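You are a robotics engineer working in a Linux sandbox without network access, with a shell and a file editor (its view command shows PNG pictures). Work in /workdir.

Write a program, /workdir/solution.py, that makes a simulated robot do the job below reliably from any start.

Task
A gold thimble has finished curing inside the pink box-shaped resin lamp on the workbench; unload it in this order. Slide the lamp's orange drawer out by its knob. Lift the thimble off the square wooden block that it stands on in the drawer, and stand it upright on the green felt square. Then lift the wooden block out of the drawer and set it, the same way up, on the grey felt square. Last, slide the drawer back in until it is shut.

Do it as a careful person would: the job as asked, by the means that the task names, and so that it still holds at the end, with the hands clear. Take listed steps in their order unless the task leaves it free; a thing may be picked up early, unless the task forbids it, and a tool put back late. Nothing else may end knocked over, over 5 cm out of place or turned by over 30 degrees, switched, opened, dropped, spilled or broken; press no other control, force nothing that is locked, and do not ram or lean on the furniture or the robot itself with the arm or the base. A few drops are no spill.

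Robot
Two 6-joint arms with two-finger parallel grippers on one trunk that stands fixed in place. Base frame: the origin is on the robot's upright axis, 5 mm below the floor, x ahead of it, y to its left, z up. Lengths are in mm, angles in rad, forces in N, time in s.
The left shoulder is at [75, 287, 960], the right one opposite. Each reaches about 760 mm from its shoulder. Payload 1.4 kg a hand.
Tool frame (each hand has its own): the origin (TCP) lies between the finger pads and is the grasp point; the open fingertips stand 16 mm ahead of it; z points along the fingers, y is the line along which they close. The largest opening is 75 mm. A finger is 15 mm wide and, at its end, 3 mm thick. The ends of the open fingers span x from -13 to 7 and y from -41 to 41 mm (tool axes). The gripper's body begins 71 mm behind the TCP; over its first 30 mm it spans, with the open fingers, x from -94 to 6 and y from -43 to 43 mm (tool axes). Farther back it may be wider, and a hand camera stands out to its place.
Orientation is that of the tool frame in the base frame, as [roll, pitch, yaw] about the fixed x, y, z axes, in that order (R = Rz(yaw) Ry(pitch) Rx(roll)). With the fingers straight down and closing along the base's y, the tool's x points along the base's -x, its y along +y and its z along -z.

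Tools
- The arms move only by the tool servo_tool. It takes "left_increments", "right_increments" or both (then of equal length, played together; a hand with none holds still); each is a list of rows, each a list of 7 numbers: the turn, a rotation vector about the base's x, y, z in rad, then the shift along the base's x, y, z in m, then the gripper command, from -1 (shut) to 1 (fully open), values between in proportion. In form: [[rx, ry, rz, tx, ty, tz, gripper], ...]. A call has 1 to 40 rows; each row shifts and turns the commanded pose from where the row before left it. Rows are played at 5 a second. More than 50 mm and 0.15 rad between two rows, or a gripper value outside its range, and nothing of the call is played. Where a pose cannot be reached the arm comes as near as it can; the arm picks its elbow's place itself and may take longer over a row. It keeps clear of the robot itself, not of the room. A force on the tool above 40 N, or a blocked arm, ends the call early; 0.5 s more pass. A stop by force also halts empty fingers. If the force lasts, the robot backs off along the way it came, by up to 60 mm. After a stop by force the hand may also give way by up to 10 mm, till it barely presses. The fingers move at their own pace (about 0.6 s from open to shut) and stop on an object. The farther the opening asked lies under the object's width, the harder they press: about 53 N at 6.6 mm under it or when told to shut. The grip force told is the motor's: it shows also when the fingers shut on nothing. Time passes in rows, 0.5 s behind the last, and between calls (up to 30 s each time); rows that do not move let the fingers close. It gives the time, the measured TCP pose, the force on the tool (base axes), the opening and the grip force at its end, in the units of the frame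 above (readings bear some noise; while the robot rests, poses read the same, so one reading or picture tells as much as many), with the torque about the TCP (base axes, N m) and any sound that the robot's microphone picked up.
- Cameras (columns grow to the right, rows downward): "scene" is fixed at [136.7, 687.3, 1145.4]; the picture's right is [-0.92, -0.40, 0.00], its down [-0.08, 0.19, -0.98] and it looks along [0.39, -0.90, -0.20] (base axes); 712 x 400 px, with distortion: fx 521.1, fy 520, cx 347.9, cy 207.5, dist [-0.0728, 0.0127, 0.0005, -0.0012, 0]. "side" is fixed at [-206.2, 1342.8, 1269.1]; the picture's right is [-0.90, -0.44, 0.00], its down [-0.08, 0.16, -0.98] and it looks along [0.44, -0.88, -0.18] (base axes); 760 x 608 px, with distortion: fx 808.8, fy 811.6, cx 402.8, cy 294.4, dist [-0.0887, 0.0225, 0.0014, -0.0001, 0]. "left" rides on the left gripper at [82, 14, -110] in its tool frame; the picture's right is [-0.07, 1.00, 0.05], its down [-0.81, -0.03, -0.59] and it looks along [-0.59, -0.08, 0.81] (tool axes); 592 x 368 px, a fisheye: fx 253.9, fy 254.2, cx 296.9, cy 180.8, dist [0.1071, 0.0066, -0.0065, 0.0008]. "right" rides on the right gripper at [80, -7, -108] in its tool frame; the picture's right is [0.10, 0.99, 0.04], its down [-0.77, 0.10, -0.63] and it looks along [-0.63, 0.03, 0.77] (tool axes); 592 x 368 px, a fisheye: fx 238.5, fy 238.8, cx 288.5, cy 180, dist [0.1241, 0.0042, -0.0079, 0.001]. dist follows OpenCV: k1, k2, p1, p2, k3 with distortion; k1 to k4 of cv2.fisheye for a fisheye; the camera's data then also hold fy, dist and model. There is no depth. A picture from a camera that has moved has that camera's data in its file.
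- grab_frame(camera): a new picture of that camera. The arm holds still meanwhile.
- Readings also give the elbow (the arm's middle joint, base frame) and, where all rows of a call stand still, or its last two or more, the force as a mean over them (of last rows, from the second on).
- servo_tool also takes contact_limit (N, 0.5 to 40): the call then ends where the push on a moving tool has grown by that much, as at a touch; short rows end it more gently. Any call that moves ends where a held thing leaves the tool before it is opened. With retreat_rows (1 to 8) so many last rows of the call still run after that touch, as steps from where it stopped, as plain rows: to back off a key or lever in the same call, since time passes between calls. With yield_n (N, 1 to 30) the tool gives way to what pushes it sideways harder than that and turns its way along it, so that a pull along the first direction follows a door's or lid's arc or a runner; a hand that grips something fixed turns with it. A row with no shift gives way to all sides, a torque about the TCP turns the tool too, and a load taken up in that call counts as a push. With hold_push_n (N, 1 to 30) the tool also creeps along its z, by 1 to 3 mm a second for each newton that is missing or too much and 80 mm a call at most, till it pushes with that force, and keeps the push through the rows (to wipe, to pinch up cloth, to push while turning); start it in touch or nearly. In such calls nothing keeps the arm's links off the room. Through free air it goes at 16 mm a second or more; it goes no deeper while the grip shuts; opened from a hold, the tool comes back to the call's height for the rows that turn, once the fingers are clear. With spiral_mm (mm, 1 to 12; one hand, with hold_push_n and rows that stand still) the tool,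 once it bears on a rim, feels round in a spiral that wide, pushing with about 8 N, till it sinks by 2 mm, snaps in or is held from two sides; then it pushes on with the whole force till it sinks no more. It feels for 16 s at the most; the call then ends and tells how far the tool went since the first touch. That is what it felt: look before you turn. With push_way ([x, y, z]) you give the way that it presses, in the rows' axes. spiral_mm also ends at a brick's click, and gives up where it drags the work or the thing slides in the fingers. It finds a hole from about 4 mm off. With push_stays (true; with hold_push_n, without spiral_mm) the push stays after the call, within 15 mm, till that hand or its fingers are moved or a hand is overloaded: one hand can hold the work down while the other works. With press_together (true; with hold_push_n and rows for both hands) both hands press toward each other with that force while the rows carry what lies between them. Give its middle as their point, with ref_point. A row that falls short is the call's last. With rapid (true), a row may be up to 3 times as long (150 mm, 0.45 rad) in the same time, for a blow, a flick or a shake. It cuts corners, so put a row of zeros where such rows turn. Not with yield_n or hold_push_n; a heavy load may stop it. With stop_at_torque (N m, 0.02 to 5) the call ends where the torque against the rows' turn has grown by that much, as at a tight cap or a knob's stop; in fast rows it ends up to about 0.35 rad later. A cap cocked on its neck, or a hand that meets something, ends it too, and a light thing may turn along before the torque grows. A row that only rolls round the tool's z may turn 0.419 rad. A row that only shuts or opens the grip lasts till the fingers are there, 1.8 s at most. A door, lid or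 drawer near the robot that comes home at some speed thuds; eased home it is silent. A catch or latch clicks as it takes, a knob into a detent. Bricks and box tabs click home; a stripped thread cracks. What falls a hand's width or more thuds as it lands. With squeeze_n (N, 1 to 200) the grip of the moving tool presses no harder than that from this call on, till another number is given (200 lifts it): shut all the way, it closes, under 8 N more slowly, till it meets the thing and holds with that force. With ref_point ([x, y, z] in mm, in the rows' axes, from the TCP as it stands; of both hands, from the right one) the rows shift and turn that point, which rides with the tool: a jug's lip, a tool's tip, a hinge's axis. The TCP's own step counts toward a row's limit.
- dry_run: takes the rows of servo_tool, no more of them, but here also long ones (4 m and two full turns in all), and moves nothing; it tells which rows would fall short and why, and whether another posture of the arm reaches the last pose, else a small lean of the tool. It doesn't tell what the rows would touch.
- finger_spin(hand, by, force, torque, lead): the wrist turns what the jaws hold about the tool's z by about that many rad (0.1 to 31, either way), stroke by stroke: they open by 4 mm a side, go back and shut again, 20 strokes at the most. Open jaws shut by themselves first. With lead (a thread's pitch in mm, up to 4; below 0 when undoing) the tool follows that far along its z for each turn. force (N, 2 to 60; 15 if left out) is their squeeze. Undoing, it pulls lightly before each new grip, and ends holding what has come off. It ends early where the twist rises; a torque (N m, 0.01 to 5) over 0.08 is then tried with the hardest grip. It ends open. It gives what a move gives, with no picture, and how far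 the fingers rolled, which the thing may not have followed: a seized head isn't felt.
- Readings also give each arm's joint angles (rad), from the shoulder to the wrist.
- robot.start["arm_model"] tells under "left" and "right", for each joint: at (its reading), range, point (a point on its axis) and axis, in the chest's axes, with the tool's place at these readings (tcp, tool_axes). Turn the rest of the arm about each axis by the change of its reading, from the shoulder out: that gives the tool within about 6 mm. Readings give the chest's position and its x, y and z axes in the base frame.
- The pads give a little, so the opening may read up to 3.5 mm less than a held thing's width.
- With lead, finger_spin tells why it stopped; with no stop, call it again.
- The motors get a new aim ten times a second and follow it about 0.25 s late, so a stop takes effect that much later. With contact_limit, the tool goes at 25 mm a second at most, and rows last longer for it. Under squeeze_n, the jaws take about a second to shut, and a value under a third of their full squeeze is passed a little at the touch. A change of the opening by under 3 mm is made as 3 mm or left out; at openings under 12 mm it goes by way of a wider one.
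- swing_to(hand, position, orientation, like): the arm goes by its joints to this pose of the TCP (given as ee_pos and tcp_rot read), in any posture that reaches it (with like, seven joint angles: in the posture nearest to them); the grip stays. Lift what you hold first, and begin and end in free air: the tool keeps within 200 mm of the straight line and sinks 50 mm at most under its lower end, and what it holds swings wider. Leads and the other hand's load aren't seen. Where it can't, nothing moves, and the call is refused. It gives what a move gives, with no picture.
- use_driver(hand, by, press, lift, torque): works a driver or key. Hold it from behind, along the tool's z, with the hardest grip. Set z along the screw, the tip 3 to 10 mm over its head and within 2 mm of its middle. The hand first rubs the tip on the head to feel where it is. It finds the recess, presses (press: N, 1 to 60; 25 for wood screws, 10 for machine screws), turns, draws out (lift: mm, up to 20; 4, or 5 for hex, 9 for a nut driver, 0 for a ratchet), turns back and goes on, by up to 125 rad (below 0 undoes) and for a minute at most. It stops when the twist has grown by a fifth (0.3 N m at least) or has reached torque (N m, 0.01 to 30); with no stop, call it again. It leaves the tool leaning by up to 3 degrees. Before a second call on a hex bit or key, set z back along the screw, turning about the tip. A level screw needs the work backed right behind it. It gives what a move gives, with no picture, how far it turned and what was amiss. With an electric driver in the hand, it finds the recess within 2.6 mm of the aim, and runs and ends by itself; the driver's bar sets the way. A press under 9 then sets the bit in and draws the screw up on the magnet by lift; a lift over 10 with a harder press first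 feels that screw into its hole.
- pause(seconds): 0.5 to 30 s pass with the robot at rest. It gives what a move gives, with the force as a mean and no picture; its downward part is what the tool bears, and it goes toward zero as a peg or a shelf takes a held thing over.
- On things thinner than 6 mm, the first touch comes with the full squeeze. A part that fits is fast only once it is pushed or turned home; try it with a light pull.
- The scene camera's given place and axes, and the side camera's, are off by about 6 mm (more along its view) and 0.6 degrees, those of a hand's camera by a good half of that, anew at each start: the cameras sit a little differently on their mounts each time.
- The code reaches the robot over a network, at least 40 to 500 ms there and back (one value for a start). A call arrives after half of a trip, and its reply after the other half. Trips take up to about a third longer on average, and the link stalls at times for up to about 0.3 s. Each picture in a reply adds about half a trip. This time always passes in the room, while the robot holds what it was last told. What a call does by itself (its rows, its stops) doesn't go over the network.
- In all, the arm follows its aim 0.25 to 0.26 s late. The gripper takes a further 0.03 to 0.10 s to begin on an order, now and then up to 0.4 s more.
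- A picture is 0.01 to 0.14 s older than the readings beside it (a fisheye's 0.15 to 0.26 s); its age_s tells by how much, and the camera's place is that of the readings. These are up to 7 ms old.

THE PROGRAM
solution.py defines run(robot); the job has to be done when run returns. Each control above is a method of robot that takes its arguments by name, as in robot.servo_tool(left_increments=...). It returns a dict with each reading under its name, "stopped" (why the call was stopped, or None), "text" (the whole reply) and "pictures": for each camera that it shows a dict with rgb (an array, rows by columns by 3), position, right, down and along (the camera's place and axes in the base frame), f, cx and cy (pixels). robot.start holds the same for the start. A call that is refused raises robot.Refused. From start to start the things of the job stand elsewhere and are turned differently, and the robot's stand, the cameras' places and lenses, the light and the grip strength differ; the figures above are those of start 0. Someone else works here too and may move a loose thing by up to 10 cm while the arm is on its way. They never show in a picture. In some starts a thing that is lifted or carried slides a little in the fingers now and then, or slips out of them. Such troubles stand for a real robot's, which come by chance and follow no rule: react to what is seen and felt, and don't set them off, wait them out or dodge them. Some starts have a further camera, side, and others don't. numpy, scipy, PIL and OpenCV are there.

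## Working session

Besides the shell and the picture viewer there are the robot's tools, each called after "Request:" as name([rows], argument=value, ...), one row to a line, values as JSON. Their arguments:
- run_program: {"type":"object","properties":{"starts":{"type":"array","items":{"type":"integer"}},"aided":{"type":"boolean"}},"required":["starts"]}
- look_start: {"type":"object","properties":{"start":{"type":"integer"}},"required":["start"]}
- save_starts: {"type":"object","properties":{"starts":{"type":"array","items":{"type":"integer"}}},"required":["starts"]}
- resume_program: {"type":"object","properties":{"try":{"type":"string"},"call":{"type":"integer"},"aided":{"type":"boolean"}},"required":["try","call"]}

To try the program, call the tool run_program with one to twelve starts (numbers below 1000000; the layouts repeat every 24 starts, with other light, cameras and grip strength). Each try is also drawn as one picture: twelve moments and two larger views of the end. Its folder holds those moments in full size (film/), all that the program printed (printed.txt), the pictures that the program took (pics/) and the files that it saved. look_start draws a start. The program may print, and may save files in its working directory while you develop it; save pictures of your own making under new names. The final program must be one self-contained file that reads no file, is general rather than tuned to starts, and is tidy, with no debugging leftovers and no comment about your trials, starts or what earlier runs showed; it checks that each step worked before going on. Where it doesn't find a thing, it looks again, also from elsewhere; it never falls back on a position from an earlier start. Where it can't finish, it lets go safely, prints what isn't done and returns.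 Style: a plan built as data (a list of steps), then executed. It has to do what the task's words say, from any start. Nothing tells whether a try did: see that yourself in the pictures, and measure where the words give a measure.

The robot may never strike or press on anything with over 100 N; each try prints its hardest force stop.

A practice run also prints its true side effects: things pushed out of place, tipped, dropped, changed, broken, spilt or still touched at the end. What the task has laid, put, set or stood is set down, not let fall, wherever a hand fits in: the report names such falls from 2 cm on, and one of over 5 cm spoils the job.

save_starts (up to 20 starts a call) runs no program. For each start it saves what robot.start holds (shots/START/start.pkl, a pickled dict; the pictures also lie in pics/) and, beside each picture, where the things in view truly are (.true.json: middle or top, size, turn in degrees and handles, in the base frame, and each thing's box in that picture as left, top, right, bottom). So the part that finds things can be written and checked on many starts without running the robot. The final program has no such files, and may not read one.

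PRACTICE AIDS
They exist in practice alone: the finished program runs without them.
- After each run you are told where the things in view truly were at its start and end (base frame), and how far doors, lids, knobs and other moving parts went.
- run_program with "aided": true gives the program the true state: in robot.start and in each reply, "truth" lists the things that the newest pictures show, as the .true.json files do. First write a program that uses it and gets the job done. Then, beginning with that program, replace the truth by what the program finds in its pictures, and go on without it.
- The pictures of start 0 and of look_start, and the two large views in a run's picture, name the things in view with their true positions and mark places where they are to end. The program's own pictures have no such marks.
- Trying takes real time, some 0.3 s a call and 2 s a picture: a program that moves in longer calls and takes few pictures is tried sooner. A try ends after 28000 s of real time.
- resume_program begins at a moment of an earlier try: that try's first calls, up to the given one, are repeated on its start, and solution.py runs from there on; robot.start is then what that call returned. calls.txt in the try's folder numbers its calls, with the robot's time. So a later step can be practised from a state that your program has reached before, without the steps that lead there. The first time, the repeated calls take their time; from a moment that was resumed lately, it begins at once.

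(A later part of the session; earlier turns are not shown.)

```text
truly, parts that move: resin lamp tray slides from 0 (shut) to 105 (open) mm: 0 at the start, 0 to 98.1 on the way, 0 at the end; glue gun dock power switch turns from -10 (shut) to 10 (open) degrees: -10 at the start, -10 to -10 on the way, -10 at the end; glue gun trigger slides from 0 (shut) to 9 (open) mm: -0 at the start, -0 to -0 on the way, -0 at the end; embosser crank turns from 0 (shut) to 1080 (open) degrees: 0 at the start, 0 to 0 on the way, 0 at the end; embosser roller turns from 0 (shut) to 360 (open) degrees: 0 at the start, 0 to 0 on the way, 0 at the end; label printer print key slides from 0 (shut) to 3 (open) mm: -0 at the start, -0 to -0 on the way, -0 at the end; resin lamp start key slides from 0 (shut) to 3 (open) mm: -0 at the start, -0 to -0 on the way, -0 at the end; label printer text key slides from 0 (shut) to 3 (open) mm: -0 at the start, -0 to -0 on the way, -0 at the end
Done: find the lamp and the felts
Done: slide the drawer out
Done: stand the thimble on the green felt
Done: move the thimble inward if it is at its felt's edge
Trouble with 'set the block on the grey felt': stopped in row 4 (left hand): the held thing left the tool; the commanded pose is now the measured one
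Done: set the block on the grey felt
Done: move the block inward if it is at its felt's edge
Done: slide the drawer shut
Done: see that the thimble still stands on its felt
Done: see that the block is still on its felt
Done: see that the block is the same way up

start 12002: the program ran to its end; ended at 255 s after 158 calls; force stops 0; side effects: none; picture: runs/049_start12002/film.png
truly, at the start (base frame, mm): resin lamp tray middle [669.0, -110.0, 876.0], slid to 0.0 (shut 0.0, open 105.0); felt patch middle [383.0, -257.0, 859.0], turned 39.0 degrees; printing block middle [674.0, -111.0, 882.0], turned -95.0 degrees; felt patch middle [520.0, 7.0, 859.0], turned 144.0 degrees; resin pendant middle [395.0, -140.0, 860.0], turned -41.0 degrees; resin pendant middle [392.0, -57.0, 860.0], turned -66.0 degrees; felt flower middle [421.0, 135.0, 859.0], turned -96.0 degrees; wooden tag middle [462.0, 216.0, 859.0], turned -62.0 degrees; tape cassette middle [460.0, -375.0, 865.0], turned -143.0 degrees; chipboard tag middle [353.0, -472.0, 858.0], turned -93.0 degrees; glue gun dock power switch middle [621.0, 85.0, 881.0], turned to -10.0 degrees (shut -10.0, open 10.0); label printer text key middle [619.0, -292.0, 908.0], slid to -0.0 (shut 0.0, open 3.0); resin lamp start key middle [660.0, -160.0, 948.0], slid to -0.0 (shut 0.0, open 3.0); glue gun trigger middle [673.0, 110.0, 956.0], slid to -0.0 (shut 0.0, open 9.0); label printer print key middle [613.0, -361.0, 908.0], slid to -0.0 (shut 0.0, open 3.0); glue gun dock middle [668.0, 111.0, 877.0], turned -95.0 degrees
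truly, at the end (base frame, mm): resin lamp tray middle [666.0, -109.0, 876.0], slid to 0.0 (shut 0.0, open 105.0); thimble middle [387.0, -257.0, 873.0], turned -107.0 degrees; felt patch middle [383.0, -257.0, 859.0], turned 39.0 degrees; printing block middle [519.0, 11.0, 874.0], turned -29.0 degrees; felt patch middle [520.0, 7.0, 859.0], turned 144.0 degrees; wooden tag middle [462.0, 216.0, 859.0], turned -62.0 degrees; felt flower middle [421.0, 135.0, 859.0], turned -96.0 degrees; resin pendant middle [395.0, -140.0, 860.0], turned -41.0 degrees; tape cassette middle [460.0, -375.0, 865.0], turned -143.0 degrees; resin pendant middle [392.0, -57.0, 860.0], turned -66.0 degrees; chipboard tag middle [353.0, -472.0, 858.0], turned -93.0 degrees; label printer text key middle [619.0, -292.0, 908.0], slid to -0.0 (shut 0.0, open 3.0); label printer print key middle [613.0, -361.0, 908.0], slid to -0.0 (shut 0.0, open 3.0); glue gun dock power switch middle [621.0, 85.0, 881.0], turned to -10.0 degrees (shut -10.0, open 10.0); leather patch middle [445.0, 491.0, 859.0], turned -95.0 degrees; glue gun trigger middle [673.0, 110.0, 956.0], slid to -0.0 (shut 0.0, open 9.0)
truly, parts that move: resin lamp tray slides from 0 (shut) to 105 (open) mm: 0 at the start, 0 to 105 on the way, 0 at the end; glue gun dock power switch turns from -10 (shut) to 10 (open) degrees: -10 at the start, -10 to -10 on the way, -10 at the end; label printer text key slides from 0 (shut) to 3 (open) mm: -0 at the start, -0 to -0 on the way, -0 at the end; resin lamp start key slides from 0 (shut) to 3 (open) mm: -0 at the start, -0 to -0 on the way, -0 at the end; glue gun trigger slides from 0 (shut) to 9 (open) mm: -0 at the start, -0 to -0 on the way, -0 at the end; label printer print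 key slides from 0 (shut) to 3 (open) mm: -0 at the start, -0 to -0 on the way, -0 at the end; embosser crank turns from 0 (shut) to 1080 (open) degrees: 0 at the start, 0 to 0 on the way, 0 at the end; embosser roller turns from 0 (shut) to 360 (open) degrees: 0 at the start, 0 to 0 on the way, 0 at the end
Done: find the lamp and the felts
Done: slide the drawer out
Done: stand the thimble on the green felt
Done: move the thimble inward if it is at its felt's edge
Done: set the block on the grey felt
Done: move the block inward if it is at its felt's edge
Done: slide the drawer shut
Done: see that the thimble still stands on its felt
Done: see that the block is still on its felt
Done: see that the block is the same way up

start 12023: the program ran to its end; ended at 244 s after 147 calls; force stops 0; side effects: none; picture: runs/049_start12023/film.png
truly, at the start (base frame, mm): resin lamp tray middle [701.0, 26.0, 887.0], slid to 0.0 (shut 0.0, open 105.0); thimble middle [706.0, 26.0, 916.0], turned -89.0 degrees; felt patch middle [478.0, -209.0, 871.0], turned -169.0 degrees; printing block middle [706.0, 26.0, 893.0], turned -89.0 degrees; felt patch middle [485.0, 131.0, 871.0], turned 75.0 degrees; resin pendant middle [439.0, 33.0, 872.0], turned -59.0 degrees; resin pendant middle [435.0, -32.0, 872.0], turned -76.0 degrees; felt flower middle [431.0, 235.0, 871.0], turned -91.0 degrees; wooden tag middle [437.0, 305.0, 871.0], turned -35.0 degrees; chipboard tag middle [446.0, -373.0, 870.0], turned -100.0 degrees; tape cassette middle [572.0, -295.0, 876.0], turned -94.0 degrees; glue gun dock power switch middle [632.0, 214.0, 893.0], turned to -10.0 degrees (shut -10.0, open 10.0); label printer text key middle [670.0, -160.0, 920.0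], slid to -0.0 (shut 0.0, open 3.0)
truly, at the end (base frame, mm): resin lamp tray middle [701.0, 26.0, 887.0], slid to 0.0 (shut 0.0, open 105.0); thimble middle [478.0, -210.0, 884.0], turned -107.0 degrees; felt patch middle [478.0, -209.0, 871.0], turned -169.0 degrees; printing block middle [488.0, 132.0, 886.0], turned -110.0 degrees; felt patch middle [485.0, 131.0, 871.0], turned 75.0 degrees; felt flower middle [431.0, 235.0, 871.0], turned -91.0 degrees; wooden tag middle [437.0, 305.0, 871.0], turned -35.0 degrees; chipboard tag middle [446.0, -373.0, 870.0], turned -100.0 degrees; tape cassette middle [572.0, -295.0, 876.0], turned -94.0 degrees; resin pendant middle [439.0, 33.0, 872.0], turned -59.0 degrees; resin pendant middle [435.0, -32.0, 872.0], turned -76.0 degrees; glue gun dock power switch middle [632.0, 214.0, 893.0], turned to -10.0 degrees (shut -10.0, open 10.0); glue gun trigger middle [682.0, 245.0, 968.0], slid to -0.0 (shut 0.0, open 9.0); label printer print key middle [672.0, -230.0, 920.0], slid to -0.0 (shut 0.0, open 3.0); label printer text key middle [670.0, -160.0, 920.0], slid to -0.0 (shut 0.0, open 3.0); glue gun middle [707.0, 246.0, 957.0], turned -89.0 degrees
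truly, parts that move: resin lamp tray slides from 0 (shut) to 105 (open) mm: 0 at the start, 0 to 103.2 on the way, 0 at the end; glue gun dock power switch turns from -10 (shut) to 10 (open) degrees: -10 at the start, -10 to -10 on the way, -10 at the end; label printer text key slides from 0 (shut) to 3 (open) mm: -0 at the start, -0 to -0 on the way, -0 at the end; glue gun trigger slides from 0 (shut) to 9 (open) mm: -0 at the start, -0 to -0 on the way, -0 at the end; label printer print key slides from 0 (shut) to 3 (open) mm: -0 at the start, -0 to -0 on the way, -0 at the end; resin lamp start key slides from 0 (shut) to 3 (open) mm: -0 at the start, -0 to -0 on the way, -0 at the end; embosser crank turns from 0 (shut) to 1080 (open) degrees: 0 at the start, 0 to 0 on the way, 0 at the end
Done: find the lamp and the felts
Done: slide the drawer out
Done: stand the thimble on the green felt
Done: move the thimble inward if it is at its felt's edge
Done: set the block on the grey felt
Done: move the block inward if it is at its felt's edge
Done: slide the drawer shut
Done: see that the thimble still stands on its felt
Done: see that the block is still on its felt
Done: see that the block is the same way up
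```

```bash
cd /workdir && cp -r src src_049 && cp solution.py /tmp/solution_049.py && cat ends.py && python ends.py 049
```

```text
# montage of the last close views of each try of a run: thimble (3rd-last look-down) and block
import sys,glob,json,numpy as np,cv2
from PIL import Image,ImageDraw
tiles=[]
for d in sorted(glob.glob(f'runs/{sys.argv[1]}_*')):
    ps=sorted(glob.glob(d+'/pics/*.png'))
    row=[]
    for p,kind in ((ps[-3],'g'),(ps[-1],'p')):
        im=np.array(Image.open(p).convert('RGB')).astype(float);r,g,b=np.moveaxis(np.log(im+6),2,0)
        m=((g-r>0.15)&(g-b>0.25)) if kind=='g' else None
        if kind=='g':
            n,l,s,c=cv2.connectedComponentsWithStats(m.astype(np.uint8));k=[i for i in range(1,n) if s[i,4]>800];
            k=min(k,key=lambda i:np.hypot(*(c[i]-(296,180)))) if k else None
            cx,cy=c[k] if k else (296,180)
        else: cx,cy=296,115
        h=60 if kind=="g" else 75
        row.append(Image.open(p).convert('RGB').crop((int(cx-h),int(cy-h),int(cx+h),int(cy+h))).resize((200,200),Image.LANCZOS))
    f=Image.open(sorted(glob.glob(d+'/film/*.png'))[-1]).convert('RGB');W,H=f.size
    row.append(f.crop((int(W*.15),int(H*.40),int(W*.65),int(H*.90))).resize((356,200),Image.LANCZOS))
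    t=Image.new('RGB',(756,200));x=0
    for r in row:t.paste(r,(x,0));x+=r.size[0]
    ImageDraw.Draw(t).text((3,3),d[-4:],fill='white');tiles.append(t)
M=Image.new('RGB',(756*2,200*((len(tiles)+1)//2)))
for i,t in enumerate(tiles):M.paste(t,(756*(i%2),200*(i//2)))
M.save('m.png')
```

View /workdir/m.png

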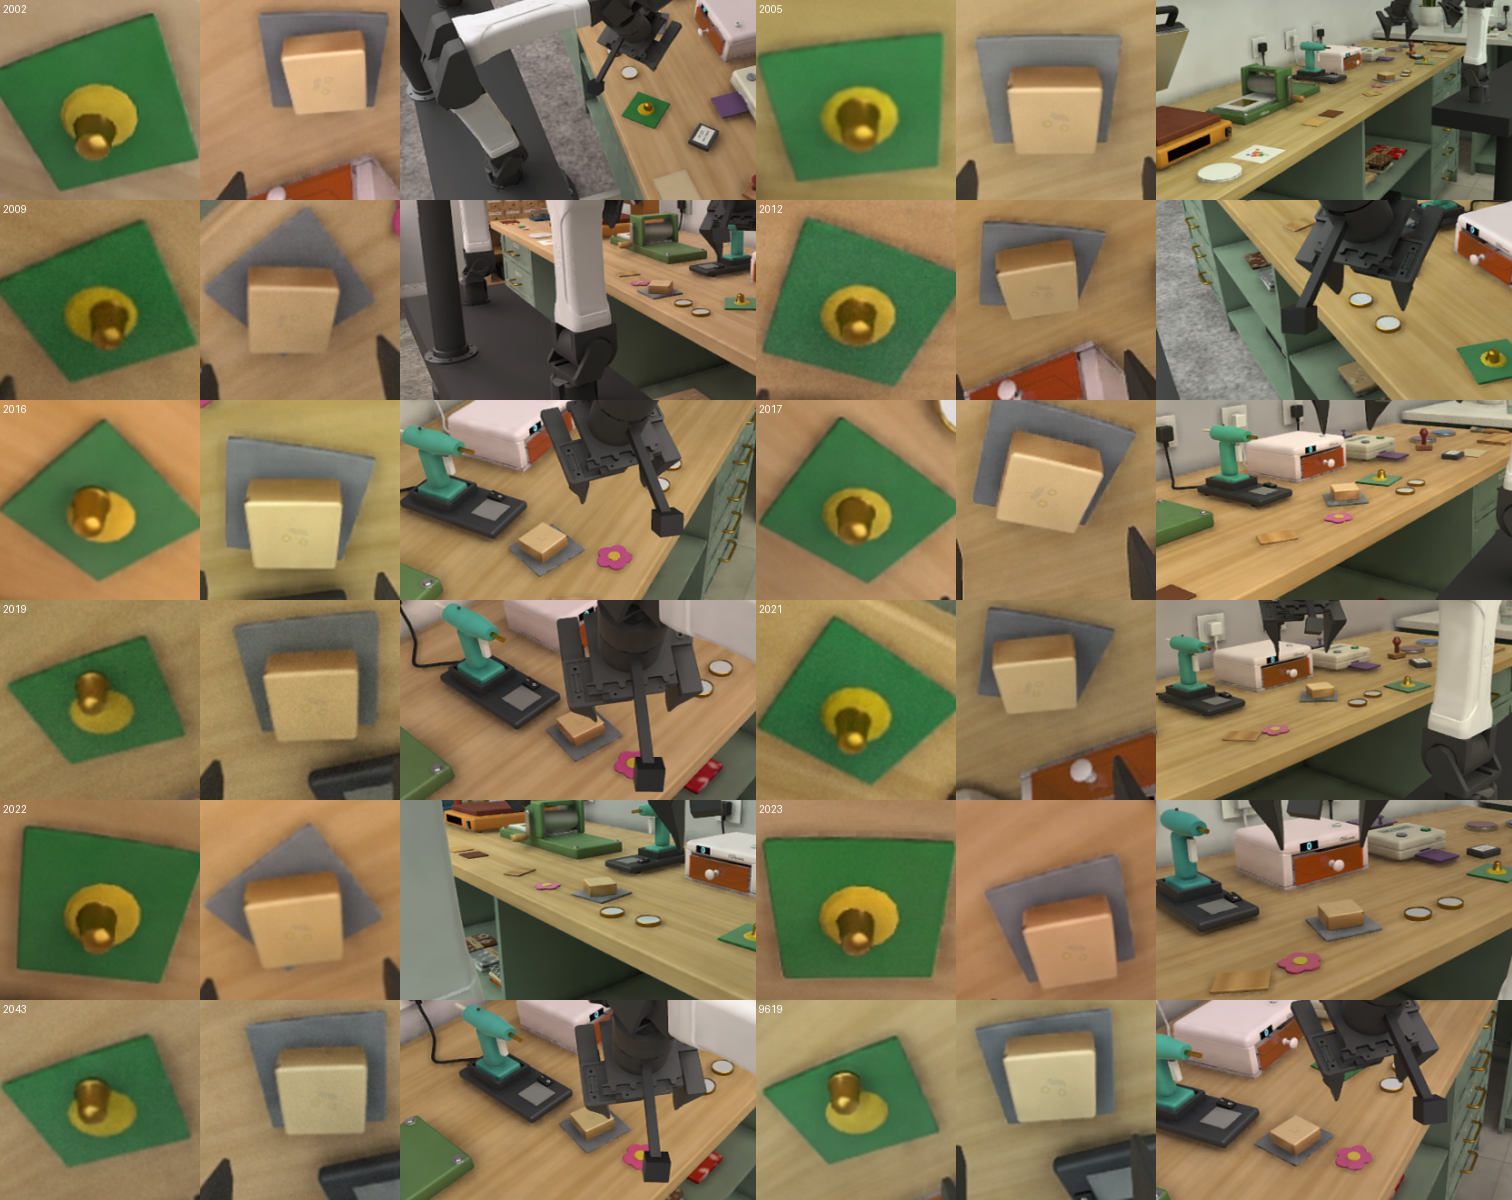

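```bash
cd /workdir && cat src/10_base.py src/15_shapes.py src/20_picture.py
```

```text
"""Unload the resin lamp: drawer out, thimble onto the green felt, block onto the grey felt, drawer shut.

The hands' cameras guide every move: one Kalman filter lays models of the things on their outlines in the pictures,
and so learns both where the things are and how far each hand is off its readings. The lamp stands loose, so the left
hand steadies it while the right one works the drawer. The steps are listed in PLAN, at the end of this file.
"""

from functools import cached_property
from itertools import combinations, product

import cv2
import numpy as np
from scipy.ndimage import gaussian_filter1d, map_coordinates
from scipy.spatial.transform import Rotation

X, Y, Z = np.eye(3)
DEG = np.pi / 180


class Failed(Exception):
    """A step did not come about."""


# ---------------------------------------------------------------- geometry

def turn(vector):
    """Rotation matrix of a rotation vector."""
    return cv2.Rodrigues(np.asarray(vector, float))[0]


def turn_between(start, end):
    """Rotation vector, in base axes, that leads from one orientation to another."""
    return Rotation.from_matrix(end @ start.T).as_rotvec()


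def unit(vectors):
    return vectors / (np.linalg.norm(vectors, axis=-1, keepdims=True) + 1e-12)


def heading(vector):
    return np.arctan2(vector[1], vector[0]) / DEG


def hand_axes(pitch, yaw):
    """Tool axes with the fingers raised by pitch from straight down, pointing along yaw (degrees)."""
    return turn(Z * yaw * DEG) @ turn(-Y * pitch * DEG) @ np.diag([-1.0, 1.0, -1.0])


class Pose:
    """A frame; `@` chains it with another frame or applies it to points."""

    def __init__(self, position=(0, 0, 0), axes=np.eye(3)):
        self.position, self.axes = np.asarray(position, float), axes

    def __matmul__(self, other):
        if isinstance(other, Pose):
            return Pose(self @ other.position, self.axes @ other.axes)
        return np.asarray(other) @ self.axes.T + self.position

    def inverse(self):
        return Pose(-self.position @ self.axes, self.axes.T)

    def moved(self, shift):
        return Pose(self.position + shift, self.axes)

    def toward(self, other, share):
        return Pose(self.position + share * (other.position - self.position),
                    turn(share * turn_between(self.axes, other.axes)) @ self.axes)


def lying(pose):
    return pose.axes[2, 2] < 0.7


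def path(poses, stride):
    """Poses on the straight lines through these, at most `stride` mm (or stride / 300 rad) apart."""
    steps = poses[:1]
    for start, end in zip(poses, poses[1:]):
        length = max(np.linalg.norm(end.position - start.position),
                     300 * np.linalg.norm(turn_between(start.axes, end.axes)))
        steps += [start.toward(end, share) for share in np.linspace(0, 1, int(length / stride) + 2)[1:]]
    return steps


def corners(low, high):
    return np.array([[x, y, z] for x in (low[0], high[0]) for y in (low[1], high[1])
                     for z in (low[2], high[2])], float)


def lathe(profile, count=20):
    """Points of a body that is round about z, from (radius, height) pairs."""
    angles = np.arange(count) * 2 * np.pi / count
    return np.vstack([np.c_[r * np.cos(angles), r * np.sin(angles), np.full(count, h)] for r, h in profile])


def silhouette(points):
    """Indices of the points, given in a camera's axes, that go round a convex body's outline."""
    ahead = unit(unit(points).sum(0))
    side = unit(np.cross(ahead, Y))
    flat = points @ np.c_[side, np.cross(ahead, side)] / np.maximum(points @ ahead, 1)[:, None]
    return cv2.convexHull((flat * 1000).astype(np.float32), clockwise=True, returnPoints=False)[:, 0]


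# ---------------------------------------------------------------- shapes (mm)

class Shape:
    """Convex parts whose outlines bound a colour region; the last `holes` of them lie outside it."""

    def __init__(self, *parts, holes=0):
        self.points = np.vstack(parts)
        self.parts = np.split(np.arange(len(self.points)), np.cumsum([len(part) for part in parts])[:-1])
        self.senses = [1] * (len(parts) - holes) + [-1] * holes

    def edges(self, seen):
        """Start and end indices of the outline's edges, for the points as a camera sees them."""
        loops = [part[silhouette(seen[part])][::sense] for part, sense in zip(self.parts, self.senses)]
        return np.concatenate(loops), np.concatenate([np.roll(loop, -1) for loop in loops])


# The lamp's frame lies on the bench under the shut drawer's knob, x into the lamp, y to the left.
# The drawer's frame slides with the knob. Every other thing's frame is the middle of its foot.
KNOB = np.array([1.4, 0, 34.3])
NEST = np.array([76, 0, 13.0])
NEST_RIM_WIDTH = 65
FRONT_PLATE = ([21.5, -71.2, 8.2], [23.7, 71.2, 58.4])
HOUSING = ([25, -91, 0], [187, 91, 90])
BLOCK = ([-25, -25, 0], [25, 25, 24])
TRAY = ([22, -72, 7], [160, 72, 13])
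PATCH = ([-39, -39, 0], [39, 39, 6])
BENCH = ([250, -500, -50], [850, 500, 0])
LYING_TILT = 99    # degrees from upright, of the tapered thimble on its side
FINGERTIP = np.array([6.0, 0, 16])
FINGER_OUTLINE = np.array([[-34.1, 0, -21.6], [-6.7, 0, 14.8], [4.9, 0, 16], [5.8, 2.6, 16],
                           [6.3, 7.3, -12.2], [6.3, 14.3, -29]])
BLOCK_EDGES = np.array([np.linspace(a, b, 11)[1::2] for a, b in combinations(corners(*BLOCK), 2)
                        if (a != b).sum() == 1])
BLOCK_INSIDE = np.mgrid[-20:21:20, -20:21:20, 4:21:16].reshape(3, -1).T
ARC = np.c_[np.cos(np.arange(-75, 76, 25) * DEG), np.sin(np.arange(-75, 76, 25) * DEG)]
FELT = Shape(corners([-39, -39, 0], [39, 39, 4]), corners([-39, -39, 3.9], [39, 39, 4]))
SHAPES = {
    "drawer": Shape(corners(*FRONT_PLATE), lathe(ARC * (11.1, 6.2))[:, [2, 0, 1]] + KNOB,
                    lathe([(6.5, 18), (6.5, 20)])[:, [2, 0, 1]] + KNOB, holes=2),
    "lamp": Shape(corners([26.4, 22.5, 67.9], [26.5, 57.8, 82.9])),
    "green felt": FELT,
    "grey felt": FELT,
    "thimble": Shape(lathe([(9.3, 0), (9.5, 1.5), (6.9, 18.5), (4.5, 20.8), (1.5, 22.4)])),
    "block": Shape(corners(*BLOCK)),
}


def fingers(opening):
    sides = [(FINGER_OUTLINE + Y * opening / 2) * (1, side, 1) for side in (1, -1)]
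    return Shape(*[line[i:i + 2] for line in sides for i in range(len(line) - 1)])


# ---------------------------------------------------------------- pictures

def grown(mask, by):
    kernel = cv2.getStructuringElement(cv2.MORPH_ELLIPSE, (2 * by + 1, 2 * by + 1))
    return cv2.dilate(mask.view(np.uint8), kernel).view(bool)


def closed(mask, by):
    return ~grown(~grown(mask, by), by)


def regions(mask, least, most=12):
    """The largest connected parts of a mask."""
    _, labels, stats, _ = cv2.connectedComponentsWithStats(mask.view(np.uint8), connectivity=4)
    areas = stats[1:, cv2.CC_STAT_AREA]
    return [labels == i + 1 for i in np.argsort(-areas)[:most] if areas[i] >= least]


def octant(along):
    """Which of eight directions, over half a turn, a line in a picture runs in."""
    return (np.arctan2(along[..., 1], along[..., 0]) * 8 / np.pi).round().astype(int) % 8


class Picture:
    """A frame of a hand's fisheye camera. It gives outlines: rays to edge points with their outward ways."""

    def __init__(self, data, tool):
        axes = Rotation.from_matrix(np.array([data["right"], data["down"], data["along"]], float).T).as_matrix()
        self.mount = tool.inverse() @ Pose(data["position"], axes)
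        self.lens = np.array([[data["f"], 0, data["cx"]], [0, data["fy"], data["cy"]], [0, 0, 1]], float)
        self.dist = np.array(data["dist"], float)
        self.rgb = cv2.GaussianBlur(np.asarray(data["rgb"], np.float32), (0, 0), 0.7)
        self.light = self.rgb.mean(2)
        hues = -np.diff(np.log(self.rgb + 6), axis=2)
        lit = hues[self.light >= np.median(self.light) / 2 + 10]
        white = np.median(lit[abs(lit[:, 1] - np.percentile(lit[:, 1], 12)) < 0.08], 0)
        self.red, self.yellow = red, yellow = np.moveaxis(hues - white, 2, 0)
        self.wood = (self.light > 40) & (abs(red - 0.17) < 0.15) & (abs(yellow - 0.45) < 0.28)
        wood_red, wood_yellow, self.bright = np.median(np.dstack([red, yellow, self.light])[self.wood], 0)
        self.dark = (self.light < 0.5 * self.bright) & (abs(red - 0.08) < 0.3) & (abs(yellow - 0.15) < 0.35)
        self.orange = closed((red > 0.38) & (yellow > 0.1) & (red + yellow > 0.75), 2)
        rich = (yellow > wood_yellow + 0.26) & (red > -0.1) & (red < 0.45)
        warm = red > 0.03 + wood_red / 2 + 0.085 * yellow
        self.gold, self.lemon = rich & warm, rich & ~warm
        self.add_mirroring_gold(rich)

    def add_mirroring_gold(self, rich):
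        """On the felt's yellow dot the gold takes on the dot's hue, but stays duller."""
        glow = self.rgb[..., 1] - self.rgb[..., 2]
        for region in regions(rich, 100):
            if self.lemon[region].mean() > 0.3:
                dull = region & (self.gold | (glow < 0.72 * np.percentile(glow[region & self.lemon], 75)))
                self.gold |= closed(~closed(~dull, 2), 7) & region

    def pixels(self, points):
        """Pixels of points that are given in the camera's axes."""
        off = np.hypot(points[:, 0], points[:, 1]) + 1e-9
        angle = np.arctan2(off, points[:, 2])
        radius = angle * np.polyval(np.r_[self.dist[::-1], 1], np.minimum(angle, 1.4) ** 2)
        return points[:, :2] * (radius / off)[:, None] @ self.lens[:2, :2] + self.lens[:2, 2]

    def rays(self, pixels):
        """Unit rays, in the camera's axes, through pixels."""
        flat = cv2.fisheye.undistortPoints(pixels.reshape(-1, 1, 2), self.lens, self.dist).reshape(-1, 2)
        return unit(np.c_[flat, np.ones(len(flat))])

    def covered(self, points):
        """Mask of what a convex body, given in the camera's axes, covers."""
        mask = np.zeros(self.light.shape, np.uint8)
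        loop = points[silhouette(points)]
        rim = np.vstack([loop + share * (np.roll(loop, 1, 0) - loop) for share in (0, 0.25, 0.5, 0.75)])
        if rim[:, 2].min() > 0:
            cv2.fillConvexPoly(mask, cv2.convexHull(self.pixels(rim).round().astype(np.int32)), 1)
        return mask.view(bool)

    def outline(self, mask, hidden, holes=False, channels=(0, 1, 2)):
        """Sub-pixel outline of a region, without the points next to something that may hide it."""
        found = [np.zeros((0, 2, 3))]
        steps = np.arange(-3, 3.01, 0.5)
        mode = cv2.RETR_LIST if holes else cv2.RETR_EXTERNAL
        for contour in cv2.findContours(mask.astype(np.uint8), mode, cv2.CHAIN_APPROX_NONE)[0]:
            if len(contour) < 14:
                continue
            points = gaussian_filter1d(contour[:, 0].astype(float), 1.5, axis=0, mode="wrap")
            along = unit(np.roll(points, -1, 0) - np.roll(points, 1, 0))[::2]
            points, outward = points[::2], np.c_[-along[:, 1], along[:, 0]]
            probes = (points[:, None] + outward[:, None] * steps[:, None]).transpose(2, 0, 1)[::-1]
            colour = np.stack([map_coordinates(self.rgb[..., c], probes, order=1, mode="nearest")
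                               for c in channels], -1)
            change = colour[:, -1] - colour[:, 0]
            slope = np.maximum(np.einsum("psc,pc->ps", np.diff(colour, axis=1), unit(change)), 0) ** 3
            shift = slope @ (steps[1:] - 0.25) / (slope.sum(1) + 1e-9)
            keep = (np.sqrt((change ** 2).mean(1)) > 8) & (abs(shift) < 2.2)
            keep &= (points > 3).all(1) & (points + 4 < mask.shape[::-1]).all(1)
            keep &= map_coordinates(hidden.view(np.uint8), probes[:, :, -1], order=0, mode="nearest") == 0
            points = points + outward * shift[:, None]
            rays = self.rays(points)
            found.append(np.stack([rays, unit(self.rays(points + outward) - rays)], 1)[keep])
        return np.vstack(found)

    @cached_property
    def creases(self):
        """For eight directions, how plainly an edge runs that way through each pixel, from 0 to 1."""
        down, right = np.gradient(cv2.GaussianBlur(np.log(self.rgb + 10), (0, 0), 0.8), axis=(0, 1))
        slopes = np.array([np.sqrt(((down * np.cos(angle) - right * np.sin(angle)) ** 2).mean(2))
                           for angle in np.arange(8) * np.pi / 8])
        excess = (slopes - np.roll(slopes, 4, 0)).clip(0)
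        return excess / (excess + 0.03)

    def block_scores(self, positions, axes):
        """For poses of the block in the camera's axes, how plainly its edges show around wooden faces."""
        points = positions[:, None] + np.vstack([BLOCK_EDGES.reshape(-1, 3), BLOCK_INSIDE]) @ axes.transpose(0, 2, 1)
        pixels = self.pixels(points.reshape(-1, 3)).reshape(len(points), -1, 2)
        framed = pixels.clip(0, np.array(self.light.shape[::-1]) - 1)
        columns, rows = np.moveaxis(framed.round().astype(int), 2, 0)
        directions = octant(np.gradient(pixels[:, :60].reshape(-1, 12, 5, 2), axis=2).reshape(-1, 60, 2))
        edges, hidden = (rows[:, :60], columns[:, :60]), grown(self.orange | self.dark, 2)
        strengths = np.where(hidden[edges], 0.2, self.creases[(directions, *edges)]).reshape(-1, 12, 5).mean(2)
        eye, middles = -np.einsum("nc,nca->na", positions, axes), BLOCK_EDGES.mean(1)
        facing = ((eye[:, None] - middles) * np.round(middles - middles.mean(0)) > 0).any(2)
        wooden = (self.wood | self.gold | self.orange)[rows[:, 60:], columns[:, 60:]].mean(1)
        return (strengths * facing).sum(1) / facing.sum(1).clip(1) * wooden * (framed == pixels).all((1, 2))

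    def best_rim(self, points):
        """How plainly a convex body's outline shows at best near its place, and the shift in pixels to there."""
        loop = self.pixels(points[silhouette(points)])
        way = np.linalg.norm(loop - np.roll(loop, 1, 0), axis=1).cumsum()
        rim = np.array([np.interp(np.arange(36) * way[-1] / 36, way, values, period=way[-1]) for values in loop.T]).T
        shifts = np.mgrid[-13:14, -13:14].reshape(2, -1).T * way[-1] / 180
        columns, rows = (rim + shifts[:, None]).transpose(2, 0, 1)
        directions = np.tile(octant(np.roll(rim, -1, 0) - np.roll(rim, 1, 0)), (len(shifts), 1))
        scores = map_coordinates(self.creases, [directions, rows, columns], order=1).mean(1)
        return scores.max(), shifts[scores.argmax()]

    def stained(self, face):
        """Whether small stains show about the middle of a flat face, whose frame is given in the camera's axes."""
        pixels = self.pixels(face @ np.mgrid[-20:21, -20:21, 0:1].reshape(3, -1).T)
        blue = np.log(map_coordinates(self.rgb[..., 2], pixels.T[::-1], order=1, mode="nearest") + 6).reshape(41, 41)
        spots = cv2.GaussianBlur(blue, (0, 0), 4) - cv2.GaussianBlur(blue, (0, 0), 1.5)
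        return spots[10:-10, 10:-10].max() > 0.027

    def felts(self, name, hidden):
        """Outlines that may be the green or the grey felt: a coloured dot ringed by that cloth."""
        if name == "green felt":
            dots, cloth, dimmest = self.lemon, (self.red < -0.15) & (self.yellow > 0.1), 0.2
        else:
            dots = (self.red > 0.45) & (self.yellow < -0.12)
            cloth, dimmest = (abs(self.red) < 0.2) & (abs(self.yellow) < 0.17), 0.42
        for dot in regions(dots, 30):
            ring = grown(dot, 4) & ~grown(dot, 2)
            if cloth[ring].mean() < 0.4:
                continue
            level = np.median(self.light[ring & cloth])
            whole = cloth & (self.light > 0.55 * level) & (self.light < 1.5 * level) | grown(dot, 2)
            for region in regions(whole, 40):
                if level > dimmest * self.bright and region[dot].any():
                    yield self.outline(region, hidden | self.dark | self.gold | self.orange)

    def displays(self, near):
        """Outlines that may be the lamp's display: a cyan digit on black."""
        digit = (self.red < -0.2) & (self.yellow < 0.02) & (self.light > 0.6 * self.bright)
        whole = (self.light < 0.55 * self.bright) & (self.red + self.yellow < -0.12) | grown(digit, 2)
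        for region in regions(whole & near, 60, 3):
            if 0.02 < digit[region].mean() < 0.4:
                yield self.outline(region, self.dark)

    def drawers(self):
        """Outlines that may be the drawer's orange front, which a finger may cut in two."""
        for region in regions(self.orange, 200, 4):
            joined = [part for part in regions(self.orange, 60) if (part & grown(region, 25)).any()]
            yield self.outline(np.any(joined, 0), self.dark, holes=True)
```

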